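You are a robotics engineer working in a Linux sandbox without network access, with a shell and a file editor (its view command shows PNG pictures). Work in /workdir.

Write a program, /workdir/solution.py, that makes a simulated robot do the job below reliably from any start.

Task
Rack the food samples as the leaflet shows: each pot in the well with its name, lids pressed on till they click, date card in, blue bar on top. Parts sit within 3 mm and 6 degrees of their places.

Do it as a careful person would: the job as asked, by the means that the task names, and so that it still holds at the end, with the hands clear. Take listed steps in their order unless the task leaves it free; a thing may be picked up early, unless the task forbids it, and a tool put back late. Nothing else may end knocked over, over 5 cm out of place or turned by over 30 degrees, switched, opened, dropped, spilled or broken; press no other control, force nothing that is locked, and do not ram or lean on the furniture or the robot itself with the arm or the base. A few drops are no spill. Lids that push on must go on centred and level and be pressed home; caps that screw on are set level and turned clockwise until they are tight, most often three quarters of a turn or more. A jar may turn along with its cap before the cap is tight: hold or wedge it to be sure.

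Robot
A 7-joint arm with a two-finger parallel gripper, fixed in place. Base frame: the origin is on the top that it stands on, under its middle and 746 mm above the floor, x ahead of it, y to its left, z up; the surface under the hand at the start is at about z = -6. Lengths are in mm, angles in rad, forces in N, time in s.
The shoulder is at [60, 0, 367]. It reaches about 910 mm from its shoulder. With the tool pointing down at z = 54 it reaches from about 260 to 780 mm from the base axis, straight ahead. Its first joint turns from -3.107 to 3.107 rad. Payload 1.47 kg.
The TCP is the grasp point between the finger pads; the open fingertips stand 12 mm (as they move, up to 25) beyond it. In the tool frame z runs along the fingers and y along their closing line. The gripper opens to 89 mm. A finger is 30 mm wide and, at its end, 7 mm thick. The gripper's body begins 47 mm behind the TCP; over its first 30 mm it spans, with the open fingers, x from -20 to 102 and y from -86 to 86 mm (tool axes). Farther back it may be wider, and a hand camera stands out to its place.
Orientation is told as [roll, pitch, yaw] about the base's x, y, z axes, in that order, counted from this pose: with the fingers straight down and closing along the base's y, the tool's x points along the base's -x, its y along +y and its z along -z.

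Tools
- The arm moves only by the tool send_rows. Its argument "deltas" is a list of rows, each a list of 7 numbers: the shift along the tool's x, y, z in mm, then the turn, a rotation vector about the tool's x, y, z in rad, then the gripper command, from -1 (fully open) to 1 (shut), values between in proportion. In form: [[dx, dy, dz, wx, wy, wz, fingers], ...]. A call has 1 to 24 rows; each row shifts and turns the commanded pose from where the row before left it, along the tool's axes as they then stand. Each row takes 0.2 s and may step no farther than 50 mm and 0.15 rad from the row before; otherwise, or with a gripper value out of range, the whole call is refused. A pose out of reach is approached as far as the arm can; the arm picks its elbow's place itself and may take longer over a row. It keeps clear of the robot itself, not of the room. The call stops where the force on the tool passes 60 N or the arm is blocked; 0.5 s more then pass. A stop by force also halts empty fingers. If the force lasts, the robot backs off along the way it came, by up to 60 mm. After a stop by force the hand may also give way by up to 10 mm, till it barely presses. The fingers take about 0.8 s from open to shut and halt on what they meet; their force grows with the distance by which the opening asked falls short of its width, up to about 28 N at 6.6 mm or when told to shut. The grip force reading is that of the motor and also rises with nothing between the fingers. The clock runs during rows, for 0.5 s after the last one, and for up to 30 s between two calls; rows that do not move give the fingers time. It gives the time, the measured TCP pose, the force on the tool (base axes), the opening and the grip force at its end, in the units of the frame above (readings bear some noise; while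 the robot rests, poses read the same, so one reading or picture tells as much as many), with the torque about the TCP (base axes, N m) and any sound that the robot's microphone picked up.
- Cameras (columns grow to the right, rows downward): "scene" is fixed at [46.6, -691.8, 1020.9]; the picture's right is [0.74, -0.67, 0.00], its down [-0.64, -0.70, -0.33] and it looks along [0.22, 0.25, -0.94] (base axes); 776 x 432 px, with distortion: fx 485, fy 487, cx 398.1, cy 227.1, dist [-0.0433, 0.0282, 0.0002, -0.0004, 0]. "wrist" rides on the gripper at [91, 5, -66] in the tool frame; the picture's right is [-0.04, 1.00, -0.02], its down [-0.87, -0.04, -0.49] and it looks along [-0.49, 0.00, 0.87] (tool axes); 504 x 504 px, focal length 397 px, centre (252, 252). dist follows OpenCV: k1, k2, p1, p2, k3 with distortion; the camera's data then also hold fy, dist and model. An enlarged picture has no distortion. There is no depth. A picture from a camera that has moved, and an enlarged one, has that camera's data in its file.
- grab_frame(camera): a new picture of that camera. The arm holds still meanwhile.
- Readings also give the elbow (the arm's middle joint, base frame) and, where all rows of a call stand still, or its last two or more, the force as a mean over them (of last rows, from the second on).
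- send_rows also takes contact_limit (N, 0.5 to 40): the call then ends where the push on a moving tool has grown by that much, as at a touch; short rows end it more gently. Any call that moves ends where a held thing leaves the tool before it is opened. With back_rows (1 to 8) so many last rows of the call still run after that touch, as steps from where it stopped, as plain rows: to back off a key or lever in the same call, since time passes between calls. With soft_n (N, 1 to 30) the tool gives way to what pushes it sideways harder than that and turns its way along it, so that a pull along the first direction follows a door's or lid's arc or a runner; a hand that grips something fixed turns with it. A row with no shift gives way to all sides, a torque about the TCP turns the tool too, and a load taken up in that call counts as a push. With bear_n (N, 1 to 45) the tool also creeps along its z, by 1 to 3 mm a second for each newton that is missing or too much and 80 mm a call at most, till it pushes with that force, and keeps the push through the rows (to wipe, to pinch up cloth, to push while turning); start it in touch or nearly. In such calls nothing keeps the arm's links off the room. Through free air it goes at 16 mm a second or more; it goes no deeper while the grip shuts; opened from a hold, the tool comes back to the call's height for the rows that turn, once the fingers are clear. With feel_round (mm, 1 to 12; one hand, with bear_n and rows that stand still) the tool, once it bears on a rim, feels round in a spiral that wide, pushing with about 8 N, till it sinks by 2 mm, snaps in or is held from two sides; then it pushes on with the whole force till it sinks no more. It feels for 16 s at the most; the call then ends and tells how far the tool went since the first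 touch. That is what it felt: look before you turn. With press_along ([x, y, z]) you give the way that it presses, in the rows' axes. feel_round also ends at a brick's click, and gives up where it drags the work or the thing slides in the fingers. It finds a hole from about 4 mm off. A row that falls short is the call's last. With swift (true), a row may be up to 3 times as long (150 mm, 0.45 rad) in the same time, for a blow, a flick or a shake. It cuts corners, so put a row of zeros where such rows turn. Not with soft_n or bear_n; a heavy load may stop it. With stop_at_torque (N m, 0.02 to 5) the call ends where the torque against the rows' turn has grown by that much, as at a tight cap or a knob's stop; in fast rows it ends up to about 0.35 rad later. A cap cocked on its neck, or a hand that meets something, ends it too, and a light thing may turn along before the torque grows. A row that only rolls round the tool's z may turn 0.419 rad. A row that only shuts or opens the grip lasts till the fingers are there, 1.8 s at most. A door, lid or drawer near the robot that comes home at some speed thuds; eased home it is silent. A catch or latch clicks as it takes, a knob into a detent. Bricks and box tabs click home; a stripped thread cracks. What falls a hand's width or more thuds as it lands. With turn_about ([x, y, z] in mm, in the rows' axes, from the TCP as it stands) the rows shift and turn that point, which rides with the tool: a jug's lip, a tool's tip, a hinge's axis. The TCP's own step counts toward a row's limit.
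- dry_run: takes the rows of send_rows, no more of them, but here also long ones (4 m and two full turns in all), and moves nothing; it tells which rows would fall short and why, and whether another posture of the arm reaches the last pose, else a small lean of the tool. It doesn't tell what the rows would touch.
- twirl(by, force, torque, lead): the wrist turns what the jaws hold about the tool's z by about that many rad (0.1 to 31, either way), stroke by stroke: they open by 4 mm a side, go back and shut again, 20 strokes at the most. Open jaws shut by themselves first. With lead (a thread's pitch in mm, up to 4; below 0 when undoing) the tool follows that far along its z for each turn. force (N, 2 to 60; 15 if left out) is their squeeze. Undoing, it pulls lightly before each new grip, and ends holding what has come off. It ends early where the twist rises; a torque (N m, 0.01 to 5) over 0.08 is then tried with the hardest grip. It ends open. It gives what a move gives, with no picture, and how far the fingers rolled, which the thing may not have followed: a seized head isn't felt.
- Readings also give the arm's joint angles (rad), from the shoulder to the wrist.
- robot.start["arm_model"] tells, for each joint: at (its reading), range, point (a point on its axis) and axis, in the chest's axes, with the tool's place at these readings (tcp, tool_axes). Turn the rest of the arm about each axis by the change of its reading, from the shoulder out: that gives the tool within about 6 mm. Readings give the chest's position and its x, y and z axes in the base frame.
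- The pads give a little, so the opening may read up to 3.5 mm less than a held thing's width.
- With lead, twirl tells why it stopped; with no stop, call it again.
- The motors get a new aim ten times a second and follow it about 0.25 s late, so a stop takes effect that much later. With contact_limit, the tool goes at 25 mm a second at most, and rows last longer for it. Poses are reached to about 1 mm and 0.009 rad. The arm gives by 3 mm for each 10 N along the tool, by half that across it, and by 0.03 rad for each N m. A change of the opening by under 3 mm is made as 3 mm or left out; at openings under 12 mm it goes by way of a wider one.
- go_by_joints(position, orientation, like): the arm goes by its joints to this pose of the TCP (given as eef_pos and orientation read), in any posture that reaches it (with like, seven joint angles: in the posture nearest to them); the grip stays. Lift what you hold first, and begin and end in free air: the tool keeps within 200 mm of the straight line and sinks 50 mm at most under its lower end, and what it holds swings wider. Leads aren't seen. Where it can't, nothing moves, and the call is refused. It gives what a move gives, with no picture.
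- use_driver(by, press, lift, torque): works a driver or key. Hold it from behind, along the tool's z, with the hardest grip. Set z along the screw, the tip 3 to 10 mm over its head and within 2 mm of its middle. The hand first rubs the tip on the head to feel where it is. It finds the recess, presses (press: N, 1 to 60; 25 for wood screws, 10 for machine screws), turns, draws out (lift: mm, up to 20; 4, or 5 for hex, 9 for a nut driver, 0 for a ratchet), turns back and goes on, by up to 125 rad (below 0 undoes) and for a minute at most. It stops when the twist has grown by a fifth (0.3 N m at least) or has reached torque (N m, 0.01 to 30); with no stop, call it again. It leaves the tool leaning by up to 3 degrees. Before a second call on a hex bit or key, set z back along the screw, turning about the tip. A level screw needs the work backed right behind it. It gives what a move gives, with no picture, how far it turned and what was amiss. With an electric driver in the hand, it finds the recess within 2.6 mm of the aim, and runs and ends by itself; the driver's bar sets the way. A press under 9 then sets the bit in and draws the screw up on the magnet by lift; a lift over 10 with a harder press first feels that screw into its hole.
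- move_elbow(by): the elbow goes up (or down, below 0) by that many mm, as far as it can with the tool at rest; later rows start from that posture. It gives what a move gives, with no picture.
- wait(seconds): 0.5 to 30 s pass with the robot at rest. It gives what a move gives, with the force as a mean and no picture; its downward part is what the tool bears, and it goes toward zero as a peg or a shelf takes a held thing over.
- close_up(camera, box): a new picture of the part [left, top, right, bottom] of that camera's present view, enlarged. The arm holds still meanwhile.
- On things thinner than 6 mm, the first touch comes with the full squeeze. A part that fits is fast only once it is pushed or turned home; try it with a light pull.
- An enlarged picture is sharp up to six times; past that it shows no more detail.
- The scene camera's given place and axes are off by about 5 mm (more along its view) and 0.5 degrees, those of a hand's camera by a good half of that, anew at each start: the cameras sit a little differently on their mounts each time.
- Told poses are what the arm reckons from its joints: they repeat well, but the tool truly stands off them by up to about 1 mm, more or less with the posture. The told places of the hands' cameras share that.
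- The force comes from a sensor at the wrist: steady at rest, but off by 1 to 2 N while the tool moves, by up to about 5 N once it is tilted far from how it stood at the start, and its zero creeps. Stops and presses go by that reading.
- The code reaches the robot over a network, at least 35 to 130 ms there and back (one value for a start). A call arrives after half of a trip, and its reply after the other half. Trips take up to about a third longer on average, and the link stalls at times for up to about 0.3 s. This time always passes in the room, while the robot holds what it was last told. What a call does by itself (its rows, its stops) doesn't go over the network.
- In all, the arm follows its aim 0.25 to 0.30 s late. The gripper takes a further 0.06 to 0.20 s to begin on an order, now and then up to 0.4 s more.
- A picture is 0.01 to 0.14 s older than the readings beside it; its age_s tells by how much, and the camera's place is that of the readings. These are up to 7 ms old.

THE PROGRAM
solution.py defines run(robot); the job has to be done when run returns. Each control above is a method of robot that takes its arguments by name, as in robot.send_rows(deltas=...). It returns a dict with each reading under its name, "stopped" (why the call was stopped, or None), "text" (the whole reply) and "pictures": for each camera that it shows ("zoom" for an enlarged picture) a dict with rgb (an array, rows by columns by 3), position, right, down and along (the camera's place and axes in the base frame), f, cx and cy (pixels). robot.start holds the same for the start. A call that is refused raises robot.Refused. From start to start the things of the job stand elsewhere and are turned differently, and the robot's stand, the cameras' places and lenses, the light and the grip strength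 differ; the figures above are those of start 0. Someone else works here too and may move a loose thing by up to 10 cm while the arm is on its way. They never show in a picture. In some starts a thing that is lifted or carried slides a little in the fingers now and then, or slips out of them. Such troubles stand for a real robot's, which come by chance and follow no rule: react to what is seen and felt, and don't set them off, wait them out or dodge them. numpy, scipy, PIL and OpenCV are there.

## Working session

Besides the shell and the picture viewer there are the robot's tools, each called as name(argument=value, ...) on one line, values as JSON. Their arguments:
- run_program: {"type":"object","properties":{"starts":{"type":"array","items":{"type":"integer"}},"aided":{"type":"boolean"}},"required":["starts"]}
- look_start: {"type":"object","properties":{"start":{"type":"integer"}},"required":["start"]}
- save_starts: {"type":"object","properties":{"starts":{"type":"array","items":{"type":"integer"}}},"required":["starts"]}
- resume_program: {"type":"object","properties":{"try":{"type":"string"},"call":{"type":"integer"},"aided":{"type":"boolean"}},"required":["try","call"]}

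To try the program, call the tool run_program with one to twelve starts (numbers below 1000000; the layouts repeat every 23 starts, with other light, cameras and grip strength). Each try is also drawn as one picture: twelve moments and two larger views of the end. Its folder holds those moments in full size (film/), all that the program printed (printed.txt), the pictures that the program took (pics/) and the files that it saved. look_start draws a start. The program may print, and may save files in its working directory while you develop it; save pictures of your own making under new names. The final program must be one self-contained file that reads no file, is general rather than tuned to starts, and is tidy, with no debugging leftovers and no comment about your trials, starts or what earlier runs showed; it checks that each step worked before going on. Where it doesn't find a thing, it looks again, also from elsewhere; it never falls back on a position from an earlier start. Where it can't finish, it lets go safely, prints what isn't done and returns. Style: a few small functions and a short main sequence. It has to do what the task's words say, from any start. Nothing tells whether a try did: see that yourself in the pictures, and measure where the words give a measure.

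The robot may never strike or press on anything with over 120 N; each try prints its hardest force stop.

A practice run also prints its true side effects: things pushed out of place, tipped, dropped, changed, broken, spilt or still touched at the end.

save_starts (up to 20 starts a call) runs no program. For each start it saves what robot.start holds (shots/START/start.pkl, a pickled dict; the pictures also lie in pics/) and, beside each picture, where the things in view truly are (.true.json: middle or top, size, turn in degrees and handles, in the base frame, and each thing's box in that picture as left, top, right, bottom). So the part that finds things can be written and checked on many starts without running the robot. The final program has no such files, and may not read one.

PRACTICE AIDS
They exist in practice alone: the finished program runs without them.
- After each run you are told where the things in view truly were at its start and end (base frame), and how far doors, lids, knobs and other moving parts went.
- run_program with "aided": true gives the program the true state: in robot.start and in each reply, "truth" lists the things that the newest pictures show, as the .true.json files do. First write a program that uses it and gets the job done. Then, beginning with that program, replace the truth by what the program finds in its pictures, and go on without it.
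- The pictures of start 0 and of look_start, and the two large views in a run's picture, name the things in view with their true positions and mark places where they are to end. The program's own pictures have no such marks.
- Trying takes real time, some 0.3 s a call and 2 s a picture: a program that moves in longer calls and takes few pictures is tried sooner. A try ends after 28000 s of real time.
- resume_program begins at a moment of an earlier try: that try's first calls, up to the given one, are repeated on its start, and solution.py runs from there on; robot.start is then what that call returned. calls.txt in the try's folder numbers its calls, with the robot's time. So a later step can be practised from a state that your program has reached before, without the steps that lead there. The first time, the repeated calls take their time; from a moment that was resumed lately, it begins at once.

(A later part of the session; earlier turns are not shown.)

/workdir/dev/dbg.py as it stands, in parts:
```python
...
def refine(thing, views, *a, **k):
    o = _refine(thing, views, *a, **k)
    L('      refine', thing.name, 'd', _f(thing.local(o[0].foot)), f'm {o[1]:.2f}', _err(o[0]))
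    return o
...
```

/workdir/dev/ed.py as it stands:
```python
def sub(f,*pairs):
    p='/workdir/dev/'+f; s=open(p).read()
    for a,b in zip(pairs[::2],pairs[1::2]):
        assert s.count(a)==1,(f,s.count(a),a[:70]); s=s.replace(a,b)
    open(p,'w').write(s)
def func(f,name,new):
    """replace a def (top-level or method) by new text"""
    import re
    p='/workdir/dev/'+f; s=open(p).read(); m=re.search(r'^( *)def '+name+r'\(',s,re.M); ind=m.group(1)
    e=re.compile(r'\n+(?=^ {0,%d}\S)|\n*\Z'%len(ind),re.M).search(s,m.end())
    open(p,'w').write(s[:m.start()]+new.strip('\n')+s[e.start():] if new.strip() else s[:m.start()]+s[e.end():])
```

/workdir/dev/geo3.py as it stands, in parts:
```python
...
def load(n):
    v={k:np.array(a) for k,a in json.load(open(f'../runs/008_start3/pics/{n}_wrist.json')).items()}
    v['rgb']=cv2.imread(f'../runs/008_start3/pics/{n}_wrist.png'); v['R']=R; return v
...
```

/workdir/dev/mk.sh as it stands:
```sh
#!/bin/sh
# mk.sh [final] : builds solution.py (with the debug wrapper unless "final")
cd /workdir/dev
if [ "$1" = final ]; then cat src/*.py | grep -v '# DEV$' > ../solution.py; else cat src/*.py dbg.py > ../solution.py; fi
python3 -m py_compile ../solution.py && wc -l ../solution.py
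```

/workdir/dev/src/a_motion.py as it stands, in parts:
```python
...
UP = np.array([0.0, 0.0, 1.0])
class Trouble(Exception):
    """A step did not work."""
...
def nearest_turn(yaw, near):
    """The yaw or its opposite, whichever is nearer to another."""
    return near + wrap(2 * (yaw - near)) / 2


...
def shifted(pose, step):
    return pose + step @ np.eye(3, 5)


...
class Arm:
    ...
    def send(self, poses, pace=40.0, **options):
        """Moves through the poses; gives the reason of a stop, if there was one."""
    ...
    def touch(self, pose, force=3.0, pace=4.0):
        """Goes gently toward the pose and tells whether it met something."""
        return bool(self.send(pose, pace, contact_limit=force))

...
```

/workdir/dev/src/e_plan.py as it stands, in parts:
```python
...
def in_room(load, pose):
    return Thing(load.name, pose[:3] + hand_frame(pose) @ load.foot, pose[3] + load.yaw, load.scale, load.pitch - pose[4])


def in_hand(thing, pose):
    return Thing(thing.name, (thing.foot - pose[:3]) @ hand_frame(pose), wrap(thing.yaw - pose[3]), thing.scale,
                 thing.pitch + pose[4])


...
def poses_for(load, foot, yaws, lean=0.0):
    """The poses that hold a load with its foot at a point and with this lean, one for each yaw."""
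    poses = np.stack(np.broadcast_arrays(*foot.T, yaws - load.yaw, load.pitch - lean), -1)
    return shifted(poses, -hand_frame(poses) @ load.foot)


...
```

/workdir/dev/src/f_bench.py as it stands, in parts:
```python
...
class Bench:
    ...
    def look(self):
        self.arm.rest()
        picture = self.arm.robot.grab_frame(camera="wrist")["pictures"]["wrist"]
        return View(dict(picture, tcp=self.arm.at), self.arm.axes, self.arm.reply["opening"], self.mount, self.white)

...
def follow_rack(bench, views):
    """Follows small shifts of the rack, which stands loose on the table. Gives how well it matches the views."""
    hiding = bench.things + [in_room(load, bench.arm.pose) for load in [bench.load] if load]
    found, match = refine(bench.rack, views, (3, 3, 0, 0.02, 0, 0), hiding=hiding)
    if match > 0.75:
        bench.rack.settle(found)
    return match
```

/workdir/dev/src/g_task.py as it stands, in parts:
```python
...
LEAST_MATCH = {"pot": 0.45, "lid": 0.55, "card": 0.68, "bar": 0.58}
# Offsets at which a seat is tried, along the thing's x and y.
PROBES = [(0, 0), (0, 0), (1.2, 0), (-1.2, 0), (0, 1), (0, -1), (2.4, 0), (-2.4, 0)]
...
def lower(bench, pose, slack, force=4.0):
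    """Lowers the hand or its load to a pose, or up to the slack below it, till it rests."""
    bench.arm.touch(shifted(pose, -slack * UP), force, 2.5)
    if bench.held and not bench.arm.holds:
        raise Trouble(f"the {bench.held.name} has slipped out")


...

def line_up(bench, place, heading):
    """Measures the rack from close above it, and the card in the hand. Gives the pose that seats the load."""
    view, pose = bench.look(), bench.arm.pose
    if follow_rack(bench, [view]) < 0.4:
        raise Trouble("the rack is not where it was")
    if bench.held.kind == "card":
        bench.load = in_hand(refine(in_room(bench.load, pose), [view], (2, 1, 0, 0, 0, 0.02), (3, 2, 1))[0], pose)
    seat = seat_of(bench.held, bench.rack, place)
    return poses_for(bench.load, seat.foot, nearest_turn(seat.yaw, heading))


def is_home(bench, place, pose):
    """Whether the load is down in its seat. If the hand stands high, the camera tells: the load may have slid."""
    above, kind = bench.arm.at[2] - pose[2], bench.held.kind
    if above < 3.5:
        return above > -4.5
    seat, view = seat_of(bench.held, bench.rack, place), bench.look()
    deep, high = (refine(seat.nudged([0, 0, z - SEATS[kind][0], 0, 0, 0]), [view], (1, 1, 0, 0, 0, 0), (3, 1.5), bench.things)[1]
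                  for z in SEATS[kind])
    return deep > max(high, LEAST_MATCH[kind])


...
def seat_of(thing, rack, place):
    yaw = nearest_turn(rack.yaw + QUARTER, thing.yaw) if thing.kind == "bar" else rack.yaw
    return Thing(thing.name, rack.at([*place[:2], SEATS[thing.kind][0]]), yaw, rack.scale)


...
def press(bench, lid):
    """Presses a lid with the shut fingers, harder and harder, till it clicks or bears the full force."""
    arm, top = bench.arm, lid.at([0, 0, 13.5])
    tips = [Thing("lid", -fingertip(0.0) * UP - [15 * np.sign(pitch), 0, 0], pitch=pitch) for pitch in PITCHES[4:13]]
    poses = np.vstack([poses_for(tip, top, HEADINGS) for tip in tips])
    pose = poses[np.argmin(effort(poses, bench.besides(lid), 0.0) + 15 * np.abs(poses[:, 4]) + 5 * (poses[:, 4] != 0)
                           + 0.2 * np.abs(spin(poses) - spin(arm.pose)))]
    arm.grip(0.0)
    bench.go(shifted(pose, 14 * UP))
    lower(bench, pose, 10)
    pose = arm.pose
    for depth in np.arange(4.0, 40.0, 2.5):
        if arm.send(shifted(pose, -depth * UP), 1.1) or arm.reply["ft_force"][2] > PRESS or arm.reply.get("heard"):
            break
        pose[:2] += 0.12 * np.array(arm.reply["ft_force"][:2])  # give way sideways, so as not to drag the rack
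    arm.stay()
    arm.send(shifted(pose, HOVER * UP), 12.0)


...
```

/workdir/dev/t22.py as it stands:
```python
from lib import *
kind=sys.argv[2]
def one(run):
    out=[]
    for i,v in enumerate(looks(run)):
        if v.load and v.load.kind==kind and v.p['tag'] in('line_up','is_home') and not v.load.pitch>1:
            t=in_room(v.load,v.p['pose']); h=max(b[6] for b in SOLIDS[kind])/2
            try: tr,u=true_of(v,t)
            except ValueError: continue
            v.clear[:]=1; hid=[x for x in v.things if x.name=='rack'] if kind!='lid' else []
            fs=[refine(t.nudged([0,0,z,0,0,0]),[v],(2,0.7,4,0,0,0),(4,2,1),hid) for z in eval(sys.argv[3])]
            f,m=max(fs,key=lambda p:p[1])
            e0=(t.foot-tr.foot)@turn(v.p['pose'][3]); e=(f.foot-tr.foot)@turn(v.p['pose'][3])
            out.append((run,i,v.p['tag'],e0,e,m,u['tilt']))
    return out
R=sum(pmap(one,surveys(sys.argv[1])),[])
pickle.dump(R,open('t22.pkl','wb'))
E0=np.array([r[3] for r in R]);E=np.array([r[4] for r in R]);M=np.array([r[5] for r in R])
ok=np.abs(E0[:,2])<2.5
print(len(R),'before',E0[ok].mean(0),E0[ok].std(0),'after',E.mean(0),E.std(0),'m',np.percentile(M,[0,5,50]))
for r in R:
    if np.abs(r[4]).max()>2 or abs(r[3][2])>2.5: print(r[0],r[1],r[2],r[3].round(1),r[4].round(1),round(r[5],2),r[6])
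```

```bash
cd /workdir/dev && python3 t22.py '02[3-6]_*' pot '(0,-8,-16,-24)' | head -24; python3 t22.py '02[3-6]_*' bar '(0,-8,-16)' | head -12; cat src/d_find.py
```

```text
124 before [-0.09  0.06  0.04] [0.73 0.47 0.99] after [-0.58  0.09 -1.3 ] [1.29 0.56 4.22] m [0.56 0.62 0.73]
023_start12 26 line_up [0.1 0.2 4.1] [-0.5  0.4 -1.4] 0.73 1
023_start6 16 line_up [-0.2 -0.3  2.5] [-0.5 -0.7  2.1] 0.65 0
023_start6 19 line_up [ 0.1 -0.2 11.4] [0.5 0.3 2.8] 0.75 0
023_start6 24 line_up [-0.6  0.5  1.8] [0.1 0.6 2.1] 0.64 1
023_start6 28 line_up [-0.6 -0.6  2.8] [ 0.7 -0.4  2.5] 0.73 0
025_start11 24 line_up [ 0.  -0.   0.5] [-4.8 -0.1 -8.8] 0.59 1
025_start12 17 line_up [ 0.2  0.3 -1.9] [ 0.8  0.8 -2. ] 0.75 0
025_start12 26 line_up [ 1.1  0.2 -2.3] [ 0.2  0.4 -2.4] 0.68 0
025_start13 23 line_up [-0.6 -0.4 21.8] [ 0.1 -0.8  0.3] 0.81 0
025_start6 16 line_up [-0.4 -0.1  2.8] [-0.2  0.   2. ] 0.69 0
025_start6 19 line_up [-1.3 -0.2  2.5] [-0.3  0.   2.6] 0.77 0
025_start6 22 line_up [-1.2 -0.3  2.5] [ -1.8   0.8 -16.7] 0.75 0
025_start6 26 line_up [-0.2 -0.1  4.8] [-0.6 -0.1  2.7] 0.75 0
026_start19 14 line_up [ 0.7 -0.3  2.4] [ 0.3 -0.2  2.3] 0.67 0
026_start19 17 line_up [-0.7  0.5  1.4] [-0.1  0.1  2.3] 0.69 1
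026_start20 22 line_up [-0.1  0.2  0.2] [-3.9  0.2 -7.6] 0.71 0
026_start20 28 line_up [-0.1  0.6  0.2] [-4.5  0.7 -8.5] 0.69 0
026_start27 16 line_up [0.4 0.1 0.1] [ -3.9   0.1 -20.9] 0.6 0
026_start27 22 line_up [-0.5 -0.6 -0.3] [-4.  -0.5 -7.8] 0.61 0
026_start35 22 line_up [0.4 0.1 0.2] [-4.5 -0.1 -8.4] 0.62 0
026_start38 15 line_up [-0.5 -0.1 -0. ] [-4.7 -0.4 -2.3] 0.84 1
026_start38 25 line_up [-0.9 -0.4  0.2] [ -3.9  -0.7 -26.3] 0.66 1
026_start41 14 line_up [ 0.7  0.1 -0.2] [-3.3  0.7 -1.8] 0.69 0
23 before [-0.07  0.08  0.28] [0.73 0.41 0.77] after [-2.77 -0.   -3.53] [2.15 1.07 1.99] m [0.32 0.35 0.69]
023_start0 58 line_up [-0.9 -0.1  1.2] [-2.3  0.2 -3.3] 0.68 0
023_start12 60 line_up [ 1.1 -2.7  6. ] [ -8.   -3.6 -11. ] 0.38 26
023_start12 61 line_up [ 3.8 -1.6  8.7] [ 2.5 -1.  -3. ] 0.35 26
023_start12 62 line_up [ 4.  -1.6  9. ] [ 3.6 -0.9 -2.4] 0.32 26
023_start2 63 line_up [-0.7  0.6 -0.4] [-3.6  0.8 -3.6] 0.76 0
023_start3 59 line_up [-0.2  0.2 -0.5] [-2.9  1.6 -4.7] 0.65 0
023_start5 57 line_up [ 1.7  0.3 -0.2] [-2.1  0.5 -3.2] 0.71 0
025_start10 62 line_up [ 0.6 -0.3 -0.6] [-3.1 -0.4 -3.8] 0.73 0
025_start11 60 line_up [-0.1  1.   0.4] [-3.2  0.5 -2.8] 0.75 0
025_start12 53 line_up [2.  1.8 6.6] [-3.5  2.1 -6.6] 0.35 15
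025_start13 61 line_up [-1.3 -0.3  0. ] [-3.5 -0.5 -2.3] 0.66 0


# ---------------------------------------------------------------- finding things

# What a thing shows from above: the outline of its top, and the turns to try it in.
TOPS = {
    "pot": (FOOD_EDGE, [0.0]),
    "lid": (circle(13.2 * UP, 24.3), [0.0]),
    "stand": (oblong([0, 0, 24], [40, 0, 0], [0, 22, 0], (20, 12)), np.arange(0, np.pi, 0.13)),
    "bar": (oblong([0, 0, 9], [0, 170, 0], [16, 0, 0], (30, 12)), np.arange(0, np.pi, 0.05)),
    "rack": (PLATE_EDGES, np.arange(0, np.pi, 0.025)),
}
CARD_FACE = oblong([0, 0, 72], [22, 0, 0], [0, 0, 20], (6, 6))[0]
# The look of that top and its spread: hue, saturation, mottling, and brightness and redness against the table.
LOOKS = {
    "stew": ((24, 0.82, 0.45, -0.35, 0.15), (5, 0.12, 0.10, 0.25, 0.05)),
    "rice": ((43, 0.20, 0.12, 0.10, -0.07), (10, 0.07, 0.05, 0.25, 0.10)),
    "peas": ((95, 0.82, 0.35, -0.50, -0.15), (10, 0.18, 0.15, 0.35, 0.05)),
    "beetroot": ((-25, 0.78, 0.45, -0.55, 0.15), (12, 0.20, 0.25, 0.30, 0.05)),
    "custard": ((48, 0.90, 0.04, 0.38, 0.05), (5, 0.12, 0.05, 0.20, 0.15)),
    "lid": ((4, 0.90, 0.02, 0.33, 0.15), (8, 0.15, 0.06, 0.35, 0.05)),
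    "stand": ((34, 0.72, 0.10, 0.00, 0.10), (9, 0.15, 0.40, 0.35, 0.15)),
    "bar": ((215, 0.88, 0.05, 0.25, -0.15), (8, 0.15, 0.20, 0.50, 0.05)),
    "rack": ((0, 0.05, 0.30, 0.00, -0.10), (999, 0.15, 0.50, 0.80, 0.15)),
}
# The hue and saturation that a round thing shows from the side.
SIDES = {"stew": (24, 0.32), "rice": (80, 0.06), "peas": (103, 0.41), "beetroot": (-18, 0.32), "custard": (50, 0.58),
         "lid": (4, 0.85)}
# What the score of a sighting and the match of the whole outline have to add up to.
SURE = 1.15


def mean_over(image, seen, kernel):
    """The mean of the visible part under a kernel, and the share that is visible."""
    kernel, seen = np.float32(kernel) / np.sum(kernel), np.float32(seen)
    share = cv2.filter2D(seen, -1, kernel, borderType=cv2.BORDER_CONSTANT)
    total = cv2.filter2D(np.float32(image) * seen, -1, kernel, borderType=cv2.BORDER_CONSTANT)
    return total / np.maximum(share, 1e-3), share


def ring(inner, outer):
    line = np.arange(-(outer // PLAN_STEP), outer // PLAN_STEP + 1) * PLAN_STEP
    radius = np.hypot(*np.meshgrid(line, line))
    return (radius >= inner) & (radius <= outer)


def peaks(score, least):
    """Places of the local maxima, best first."""
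    places = np.argwhere((score > least) & (score == ndimage.maximum_filter(score, 15)))
    return sorted(map(tuple, places), key=lambda place: -score[place])[:80]


def spot_rack(view):
    """Looks for five dark wells in a row, with the blue card holder behind them."""
    points, rgb, seen = view.plan(BLOCK_TOP - 6)
    light = np.log(rgb.min(-1) + 20)
    inside, share = mean_over(light, seen, ring(0, 15))
    hollow = (mean_over(light, seen, ring(23, 28))[0] - inside) * (share > 0.9)
    best, rack = 0.25, None
    for first, last in combinations(peaks(hollow, 0.25), 2):
        span = points[last] - points[first]
        scale = np.linalg.norm(span) / (4 * WELL_PITCH)
        row = hollow[tuple(np.linspace(first, last, 9).round().astype(int).T)]
        score = min(row[::2].min(), row[::2].min() - row[1::2].max())
        if not 0.8 < scale < 1.2 or score < best:
            continue
        for yaw in np.arctan2(span[1], span[0]) + np.array([0, np.pi]):
            guess = Thing("rack", points[first] + span / 2 - BLOCK_TOP * scale * UP, yaw, scale)
            red, _, blue = view.colours(guess.at(SLOT_EDGES[0]))[0].mean(0)
            if blue > 1.5 * red:
                best, rack = score, guess
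    return rack


def spot_leaflet(views, rack):
    """Tries the white sheet in all places behind the rack."""
    grid = np.mgrid[-300:301:15, 60:380:10, -0.5:0.51:0.06].reshape(3, -1).T
    feet, axes_ = rack.at(grid * [1, 1, 0]), turn(rack.yaw + grid[:, 2], 0.0, -LEAFLET_LEAN)
    inner, outer = (feet[:, None] + rack.scale * (LEAFLET_EDGES[0] + off * LEAFLET_EDGES[2]) @ axes_.swapaxes(1, 2)
                    for off in (-11, 11))
    score = np.zeros(len(grid))
    for view in views:
        (paper, seen), (ground, seen_too) = view.colours(inner), view.colours(outer)
        score += np.sum((ramp(tones(ground)[1], 0.1, 0.25) - ramp(tones(paper)[1], 0.1, 0.25)) * (seen & seen_too), 1)
    best = np.argmax(score)
    leaflet = Thing("leaflet", feet[best], rack.yaw + grid[best, 2], rack.scale, roll=-LEAFLET_LEAN)
    return refine(leaflet, views, (10, 10, 0, 0.05, 0, 0.02), (12, 8, 4))[0]


def outline_scores(rgb, seen, outline, yaws):
    """How well a level outline fits the edges of a plan at each place, and in which turn."""
    light = np.log(rgb + 15)
    slope = np.sum((cv2.Sobel(light, -1, 1, 0) + 1j * cv2.Sobel(light, -1, 0, 1)) ** 2, -1)
    slope *= ndimage.binary_erosion(seen) / (np.abs(slope) + 0.15)
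    half = int(np.linalg.norm(outline[0, :, :2], axis=1).max() / PLAN_STEP) + 1
    slope = np.pad(np.dstack([slope.real, slope.imag]).astype(np.float32), [(half, half), (half, half), (0, 0)])
    scores = []
    for yaw in yaws:
        points, _, outward = outline @ turn(yaw).T
        columns, rows = np.round(points[:, :2].T / PLAN_STEP).astype(int) + half
        kernel = np.zeros((2 * half + 1, 2 * half + 1, 2), np.float32)
        np.add.at(kernel, (rows, columns), way(2 * np.arctan2(outward[:, 1], outward[:, 0]))[:, :2] / len(rows))
        scores.append(cv2.matchTemplate(slope, kernel, cv2.TM_CCORR))
    return np.max(scores, 0), np.take(yaws, np.argmax(scores, 0))


def unlikeness(view, thing):
    """How far the colours at a thing's place are from those that it should have."""
    points, _, outward = TOPS[thing.kind][0]
    inside = view.colours(thing.at(np.vstack([points - depth * outward for depth in (4, 7, 11)])))[0] + 1
    table = np.median(view.colours(thing.at(points + 14 * outward))[0], 0) + 1
    colour = inside.mean(0) if thing.kind == "pot" else np.median(inside, 0)
    hue, saturation, value = tones(colour)
    usual, spread = np.array(LOOKS[thing.name])
    redness = np.clip(np.log(colour[0] / colour[1] * table[1] / table[0]), -0.15, 0.15)
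    off = [hue, saturation, inside.mean(1).std() / inside.mean(), np.log(value / table.max()), redness] - usual
    off[0] = (off[0] + 180) % 360 - 180
    paper = tones(np.median(view.colours(thing.at(CARD_FACE))[0], 0))[1] if thing.kind == "stand" else 0.0
    return np.sum((off / spread) ** 2) + (max(paper - 0.18, 0) / 0.05) ** 2


def upright_sightings(view, rack, kind):
    """Things of this kind that seem to stand on the table in this view: score, thing and the outline of its top."""
    outline, yaws = TOPS[kind]
    top = rack.scale * outline[0, 0, 2]
    points, rgb, seen = view.plan(rack.foot[2] + top)
    scores, turns = outline_scores(rgb, seen, outline * rack.scale, yaws)
    for place, name in product(peaks(scores, 0.36), FOODS if kind == "pot" else [kind]):
        thing = Thing(name, points[place] - top * UP, nearest_turn(turns[place], rack.yaw), rack.scale)
        yield scores[place] - 0.03 * unlikeness(view, thing), thing, thing.at(outline[0])


def lying_sightings(view, rack, kind, earlier):
    """The same for round things that have fallen on their sides since some earlier views.

    The even colour of the food tells a pot's lower end.
    """
    radius, _, height = np.array(SOLIDS[kind][0][4:]) * [0.96, 1, 1]
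    outline = oblong([0, 0, 0], [height / 2, 0, 0], [0, radius, 0], (int(height / 3), 10))
    points, rgb, seen = view.plan(rack.foot[2] + rack.scale * radius)
    scores, turns = outline_scores(rgb, seen, outline * rack.scale, np.arange(0, np.pi, 0.13))
    for place, name, flip in product(peaks(scores, 0.3), FOODS if kind == "pot" else [kind], (0, np.pi)):
        yaw = turns[place] + flip
        thing = Thing(name, points[place] - rack.scale * height / 2 * way(yaw), yaw, rack.scale, QUARTER)
        angles = np.arctan2(*thing.local(view.eye)[1::-1]) + np.linspace(-0.7, 0.7, 9)
        bands = thing.at([circle(share * height * UP, radius, angles)[0] for share in (0.16, 0.34)])
        low, high = np.median(view.colours(bands)[0], 1)
        off = np.hypot(abs(tint(*tones(low)[:2]) - tint(*SIDES[name])) / 0.07, any_step(low, high) / 2)
        if off < 4 and has_changed(bands[0], low, earlier):
            yield scores[place] - 0.03 * off ** 2, thing, points[place] + outline[0] @ turn(yaw).T


def has_changed(points, colour, earlier):
    """Whether these points had another colour in all the earlier views that show them."""
    steps = [any_step(np.median(rgb, 0), colour) for rgb, seen in (view.colours(points) for view in earlier) if seen.all()]
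    return min(steps, default=0) > 3


def sightings(view, rack, kind, others, earlier):
    """The likely sightings that are in plain sight and on no known thing, each with its score."""
    lying = lying_sightings(view, rack, kind, earlier) if earlier and kind in ROUND else []
    for score, thing, top in (*upright_sightings(view, rack, kind), *lying):
        if (score > 0.28 and view.colours(top)[1].mean() > (0.7 if kind in ("bar", "rack") else 0.5)
                and all(other.distance(np.linspace(top.mean(0), view.eye, 80)).min() > 4 for other in others)):
            yield score, thing


def best_first(pair):
    return -pair[0]


def spot(views, rack, kind, others, expected=(), earlier=()):
    """The things of a kind in these views, surest first; others are known things, which may hide them."""
    pairs = [(0.73, thing) for thing in expected]
    pairs += [pair for view in views for pair in sightings(view, rack, kind, others, earlier)]
    guesses, found, things = [], [], []
    for score, guess in sorted(pairs, key=best_first):
        if all(other.name != guess.name or np.linalg.norm(other.at(SLOT) - guess.at(SLOT)) > 8 for other in guesses):
            hiding = others + (rack.contents_at(guess) + [guess]) * (kind == "rack")
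            thing, match = best_fit(guess, views, (8, 8, 0, 0.15 * guess.has_sides), (10, 6, 3, 1.5), hiding)
            thing.score = (round(float(score), 2), round(float(match), 2))  # DEV
            guesses.append(guess)
            found.append((score + match, thing))
    for score, thing in sorted(found, key=best_first):
        if score > SURE and all(other.distance(thing.foot) > 10 for other in things):
            things.append(thing)
    return things


def is_hollow(view, lid):
    """Whether a lid shows its shaded inner wall, and so lies upside down."""
    inner, rim = (view.colours(lid.at(circle(13.2 * UP, radius)[0]))[0].sum(1) for radius in (18.5, 22.8))
    L("  -> hollow", _f(np.percentile(inner / rim, [10, 25, 50]), 2))  # DEV
    return np.percentile(inner / rim, 25) < 0.66


def white_of(view, rack):
    """The colour cast, from the rack's white block."""
    between = (WELLS[:-1] + WELLS[1:]) / 2 + np.array([[[0, y, 0]] for y in (-22, -15, 15, 22)])
    white = np.median(view.colours(rack.at(between))[0], (0, 1))
    return white / white.mean()


def read_strips(views, rack, white):
    """The food that each well is for, by the colour strip at its name."""
    view = min(views, key=lambda view: max(rack.local(view.eye)[1], -30) - 99 * view.colours(rack.at(STRIPS))[1].sum())
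    points = STRIPS[:, None] + np.linspace(-20, 20, 9)[:, None] * [1, 0, 0]
    hue, saturation, _ = tones(np.median(view.colours(rack.at(points))[0], 1) / white)
    usual = np.array([LOOKS[food][0] for food in FOODS])
    apart = tint(hue, saturation)[:, None] - tint(*usual.T[:2])
    return [FOODS[i] for i in linear_sum_assignment(np.abs(apart) ** 2)[1]]
```

```bash
cd /workdir/dev && cat > e1.py <<'E'
from ed import *
f='src/g_task.py'
sub(f,'''# Offsets at which''','''# How far a lid or the card may have moved between the fingers: x, y, z, yaw, pitch and roll.
PLAY = {"lid": (2, 0.7, 4, 0, 0, 0), "card": (2, 1, 0, 0, 0, 0.02)}
# Offsets at which''')
func(f,'line_up','''def line_up(bench, place, heading):
    """Measures the rack from close above it, and a lid or the card in the hand. Gives the pose that seats the load."""
    view, pose, kind = bench.look(), bench.arm.pose, bench.held.kind
    if follow_rack(bench, [view]) < 0.4:
        raise Trouble("the rack is not where it was")
    if kind in PLAY:
        view.clear |= kind == "lid"  # a lid's flanks show well against the fingers
        bench.load = in_hand(refine(in_room(bench.load, pose), [view], PLAY[kind], (3 + (kind == "lid"), 2, 1))[0], pose)
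    seat = seat_of(bench.held, bench.rack, place)
    return poses_for(bench.load, seat.foot, nearest_turn(seat.yaw, heading))
''')
sub(f,'''    if above < 3.5:
        return above > -4.5''','''    if above < 3.5 or kind == "lid":
        return -4.5 < above < 3.5''')
sub(f,'''    lower(bench, pose, 10)
    pose = arm.pose
    for depth in np.arange(4.0, 40.0, 2.5):
        if arm.send(shifted(pose, -depth * UP), 1.1) or''','''    arm.touch(shifted(pose, 5 * UP))
    pose = arm.pose
    for depth in np.arange(9.0, 47.0, 2.5):  # slowly: a lid that is struck clicks before it is down
        if arm.send(shifted(pose, -depth * UP), 0.45 if depth < 10 else 0.9) or''')
E
python3 e1.py; cat src/e_plan.py
```

```text
# ---------------------------------------------------------------- choosing poses and ways
# A load is a thing in the hand's frame: origin at the TCP, x toward the camera, z against the fingers.

HEADINGS = np.linspace(-np.pi, np.pi, 24, endpoint=False)
PITCHES = np.arange(-8, 12) / 10
BARRED = 1000.0
HOVER = 70.0


def hand_frame(pose):
    return turn(pose[..., 3], -pose[..., 4])


def in_room(load, pose):
    return Thing(load.name, pose[:3] + hand_frame(pose) @ load.foot, pose[3] + load.yaw, load.scale, load.pitch - pose[4])


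def in_hand(thing, pose):
    return Thing(thing.name, (thing.foot - pose[:3]) @ hand_frame(pose), wrap(thing.yaw - pose[3]), thing.scale,
                 thing.pitch + pose[4])


def grip_on(thing, pitch):
    """The load that a thing makes when the fingers take it with this pitch against its own axis."""
    width, height, depth = thing.scale * np.array(GRIPS[thing.kind])
    corner = 0.0
    if thing.kind in ("lid", "bar"):
        corner = np.clip(-30 * pitch, -9, 9)
        depth = (depth - (15 - abs(corner)) * abs(np.sin(pitch))) / np.cos(pitch)
    else:
        depth *= 0.4 if thing.pitch else max(np.cos(pitch) ** 2, 0.4)
    foot = [corner, 0, depth - fingertip(width)] - height * turn(0.0, pitch)[:, 2]
    return Thing(thing.name, foot, 0.0, thing.scale, pitch)


def poses_for(load, foot, yaws, lean=0.0):
    """The poses that hold a load with its foot at a point and with this lean, one for each yaw."""
    poses = np.stack(np.broadcast_arrays(*foot.T, yaws - load.yaw, load.pitch - lean), -1)
    return shifted(poses, -hand_frame(poses) @ load.foot)


def resting(load, place, yaws, lean):
    """The poses at which a round load rests on a place of the table, upright or on its side."""
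    radius, _, height = load.scale * np.array(SOLIDS[load.kind][0][4:])
    return poses_for(load, place + radius * abs(np.sin(lean)) * UP - height / 2 * np.sin(lean) * way(yaws), yaws, lean)


def grasps_of(thing, load, flip):
    """The poses that take a thing as this load; a thing that is not round from above, from one of its two sides."""
    yaws = np.array([thing.yaw + np.pi * flip]) if thing.has_sides else HEADINGS
    return poses_for(load, thing.foot, yaws, thing.pitch * (-1) ** flip)


def balls(width, load):
    """Balls (x, y, z, radius) that cover the hand and its load."""
    y, tip = width / 2, -fingertip(width)
    side = [(x, y + 4, tip + 4, 4) for x in (-12, 0, 12)] + [(x, y + 7, tip + 22, 7) for x in (-9, 9)]
    side += [(0, y + 15, tip + 45, 16), (0, y + 24, 66, 20), (0, 25, 105, 38), (0, 10, 160, 55), (0, 0, 230, 65),
             (84, 30, 70, 22), (84, 8, 70, 22), (60, 10, 115, 40)]
    parts = [side, np.multiply(side, [1, -1, 1, 1])]
    if load:
        _, _, length, breadth, corner, bottom, top = SOLIDS[load.kind][0]
        lines = [np.linspace(-half, half, 3 + int(half / 8)) for half in (length + 0.8 * corner, breadth + 0.8 * corner)]
        parts.append(load.at(list(product(*lines, (bottom - HANGS[load.kind], bottom, top)))) @ np.eye(3, 4))
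    return np.vstack(parts)


def clearance(poses, things, width, load=None):
    """The least gap between the hand and the things, for each pose."""
    cover = balls(width, load)
    middles = poses[..., None, :3] + cover[:, :3] @ hand_frame(poses).swapaxes(-1, -2)
    return np.min([(thing.distance(middles) - cover[:, 3]).min(-1) for thing in things], 0)


def strain(poses):
    """How awkward poses are for the arm."""
    reach, twist = stretch(poses), np.abs(spin(poses))
    radius, angle = bearing(wrist(poses))
    askew = np.abs(wrap(angle - bearing(poses)[1]))
    barred = (reach < WRIST_NEAR) | (reach > WRIST_FAR) | (twist > MAX_SPIN) | (radius < 190)
    return (BARRED * barred + 6 * ramp(reach, 250, WRIST_NEAR) ** 2 + 4 * ramp(reach, 625, WRIST_FAR)
            + 3 * ramp(radius, 290, 190) + 8 * ramp(angle, 1.85, 2.2) + 12 * ramp(askew, 0.35, 0.8)
            + 2 * (twist / MAX_SPIN) ** 3)


def effort(poses, things, width):
    """The cost of working at poses: strain, and crowding there and on the way in."""
    steps = np.stack([backed(poses, distance) for distance in (0, HOVER / 2, HOVER)])
    gap = clearance(steps, things, width).min(0)
    return strain(steps).max(0) + 5 * ramp(gap, 25, 0) ** 2 + 20 * ramp(gap, 2, -4) + BARRED * (gap < -4)


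def easiest(poses, things, width):
    costs = effort(poses, things, width)
    return costs.min(), poses[np.argmin(costs)]


def jaws_for(thing, spare):
    return thing.scale * GRIPS[thing.kind][0] + 2 * spare


def plan_grasp(thing, seat, things, caution=1):
    """The best load and pose to take a thing with, and its pose at the seat: None if it needs a new grip first."""
    options = []
    for pitch, flip in product(PITCHES, (0, 1)):
        load = grip_on(thing, pitch + thing.pitch * (-1) ** flip)
        taking, grasp = easiest(grasps_of(thing, load, flip), things, jaws_for(thing, 11))
        pose = poses_for(load, seat.foot, seat.yaw + np.pi * flip)
        options.append((taking, effort(pose, things, jaws_for(thing, 5)) + 25 * abs(pitch), load, grasp, pose))
    detour = 0 if thing.pitch else min(option[1] for option in options) + (4 if thing.kind in ROUND else BARRED)
    options += [(taking, detour + 3 * abs(grasp[4]), load, grasp, None) for taking, _, load, grasp, _ in options]
    taking, seating, load, grasp, pose = min(options, key=lambda option: caution * option[0] + option[1])
    if taking + seating >= BARRED:
        raise Trouble(f"no way to take the {thing.name}")
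    return load, grasp, pose


def room_at(points, things):
    return np.min([thing.distance(points) for thing in things], 0)


def free_spot(near, holds, things):
    """A roomy place and a heading that suit all these (load, lean) pairs; it lies between things on the table."""
    feet = [near] + [thing.foot for thing in things]
    places = np.vstack([np.linspace(a, b, 9)[1:-1] for a, b in combinations(feet, 2)])
    places[:, 2] = near[2]
    radius, pitch = bearing(places)[0], np.mean([load.pitch - lean for load, lean in holds])
    costs = (((radius - 490 - 160 * pitch) / 90) ** 2 + BARRED * (np.abs(radius - 480) > 190)
             + 25 * np.maximum((90 - room_at(places, things)) / 60, 0) ** 4 + np.linalg.norm(places - near, axis=1) / 70)
    options = []
    for _ in range(25):
        place = places[np.argmin(costs)]
        efforts = sum(effort(resting(load, place, HEADINGS, lean), things, jaws_for(load, 8)) for load, lean in holds)
        options.append((costs.min() + efforts.min(), place, HEADINGS[np.argmin(efforts)]))
        costs += BARRED * (np.linalg.norm(places - place, axis=1) < 30)
    return min(options, key=lambda option: option[0])[1:]


def lane(start, goal, things):
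    """Points on the table from start to goal: round the things where that is not far, and wide of the tall ones."""
    lines = [np.arange(min(ends) - 165, max(ends) + 165, 10.0) for ends in zip(start[:2], goal[:2])]
    points = np.vstack([[*goal[:2], start[2]], start, list(product(*lines, start[2:]))])
    radius = bearing(points)[0]
    toll = 1 + 60 * ramp(radius, 300, 100) + 5 * ramp(radius, 680, 900)
    for height, berth, weight in ((5, 45, 4), (50, 50, 8), (85, 70, 16), (280, 165, 600)):
        toll += weight * ramp(room_at(points + height * UP, things), berth, 15)
    tree = cKDTree(points)
    links = tree.sparse_distance_matrix(tree, 23.0, output_type="coo_matrix")
    links.data *= toll[links.row] + toll[links.col]
    onward, path = dijkstra(links, indices=0, return_predecessors=True)[1], [1]
    while path[-1]:
        path.append(onward[path[-1]])
    return points[path]


def lengths(steps):
    return np.r_[0, np.cumsum(steps)]


def low_carry(start, goal, things, load, table):
    """Poses that carry a round thing low over the table, where a fall does the least harm."""
    first, last = in_room(load, start), in_room(load, goal)
    feet = lane(np.r_[first.foot[:2], table], last.foot, things)
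    gone = lengths(np.linalg.norm(np.diff(feet, axis=0), axis=1))
    slopes = [end.foot[2] - 1.5 * np.maximum(apart - 45, 0) for end, apart in ((first, gone), (last, gone[-1] - gone))]
    feet[:, 2] = np.maximum(np.max(slopes, 0), table + HANGS[load.kind] + 10)
    twists = [spin(pose) + bearing(pose)[1] - bearing(end.foot)[1] for pose, end in ((start, first), (goal, last))]
    twist, lean = (np.interp(gone, gone[[0, -1]], ends) for ends in (twists, (first.pitch, last.pitch)))
    return poses_for(load, feet, bearing(feet)[1] + twist, lean)


def drawn_in(poses, things):
    """The poses, moved toward the base where the hand would come near the wall."""
    walls = [thing for thing in things if thing.name == "wall"]
    for _ in walls * 3:
        short = np.maximum(25 - clearance(poses, walls, FULL_OPEN), 0)
        poses = shifted(poses, -short[..., None] * way(bearing(poses)[1]))
    return poses


def way_out(pose, things, width, load):
    """The nearest pose at this height from which a load can rise past the robot's plate, which overhangs the table."""
    distances = np.arange(0.0, 200.0, 10.0)
    poses = shifted(pose, distances[:, None, None] * way(HEADINGS))
    over = np.min([clearance(shifted(poses, lift * UP), things[:1], width, load) for lift in (25, 50, 75)], 0)
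    beside = np.minimum.accumulate(clearance(poses, things, width, load))
    costs = distances[:, None] + 30 * np.maximum(18 - over, 0) + 30 * np.maximum(min(beside[0, 0], 12) - beside, 0)
    return poses.reshape(-1, 5)[np.argmin(costs + strain(poses))]


def route(poses, things, width, load):
    """Evenly spaced poses along these, raised wherever the hand or its load would come near a thing."""
    stride, margin = (20.0, 10.0) if load else (38.0, 35.0)
    steps = np.diff(poses, axis=0)
    gone = lengths(np.maximum(np.linalg.norm(steps[:, :3], axis=1), 280 * np.hypot(*steps[:, 3:].T)))
    lifts, index = np.arange(0.0, 300.0, 10.0), np.arange(2 + int(gone[-1] / stride))
    path = np.stack([np.interp(index * gone[-1] / index[-1], gone, column) for column in poses.T], 1)
    path = drawn_in(path, things)
    if not load and len(path) > 4:
        path[:, 2] = np.maximum(path[:, 2], 130)
    gaps = clearance(shifted(path[:, None], lifts[:, None] * UP), things, width, load)
    wanted = np.minimum(gaps[0, 0] + 0.25 * stride * index, gaps[-1, 0] + 0.25 * stride * index[::-1])
    wanted = np.minimum(np.minimum(wanted, margin), gaps.max(1)) - 0.5
    need = lifts[np.argmax(gaps >= wanted[:, None], 1)]
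    path[:, 2] += np.max(need - stride * np.maximum(np.abs(index - index[:, None]) - 1, 0), 1)
    beyond_reach = np.minimum(np.maximum(stretch(path) - 632, 0), 10 * np.minimum(index, index[::-1]))
    path[:, :3] -= beyond_reach[:, None] * way(bearing(path)[1])
    return np.vstack([path, poses[-1]])
```

```bash
cd /workdir/dev; ./mk.sh && python3 smoke.py
```

```text
1478 ../solution.py
smoke done
```

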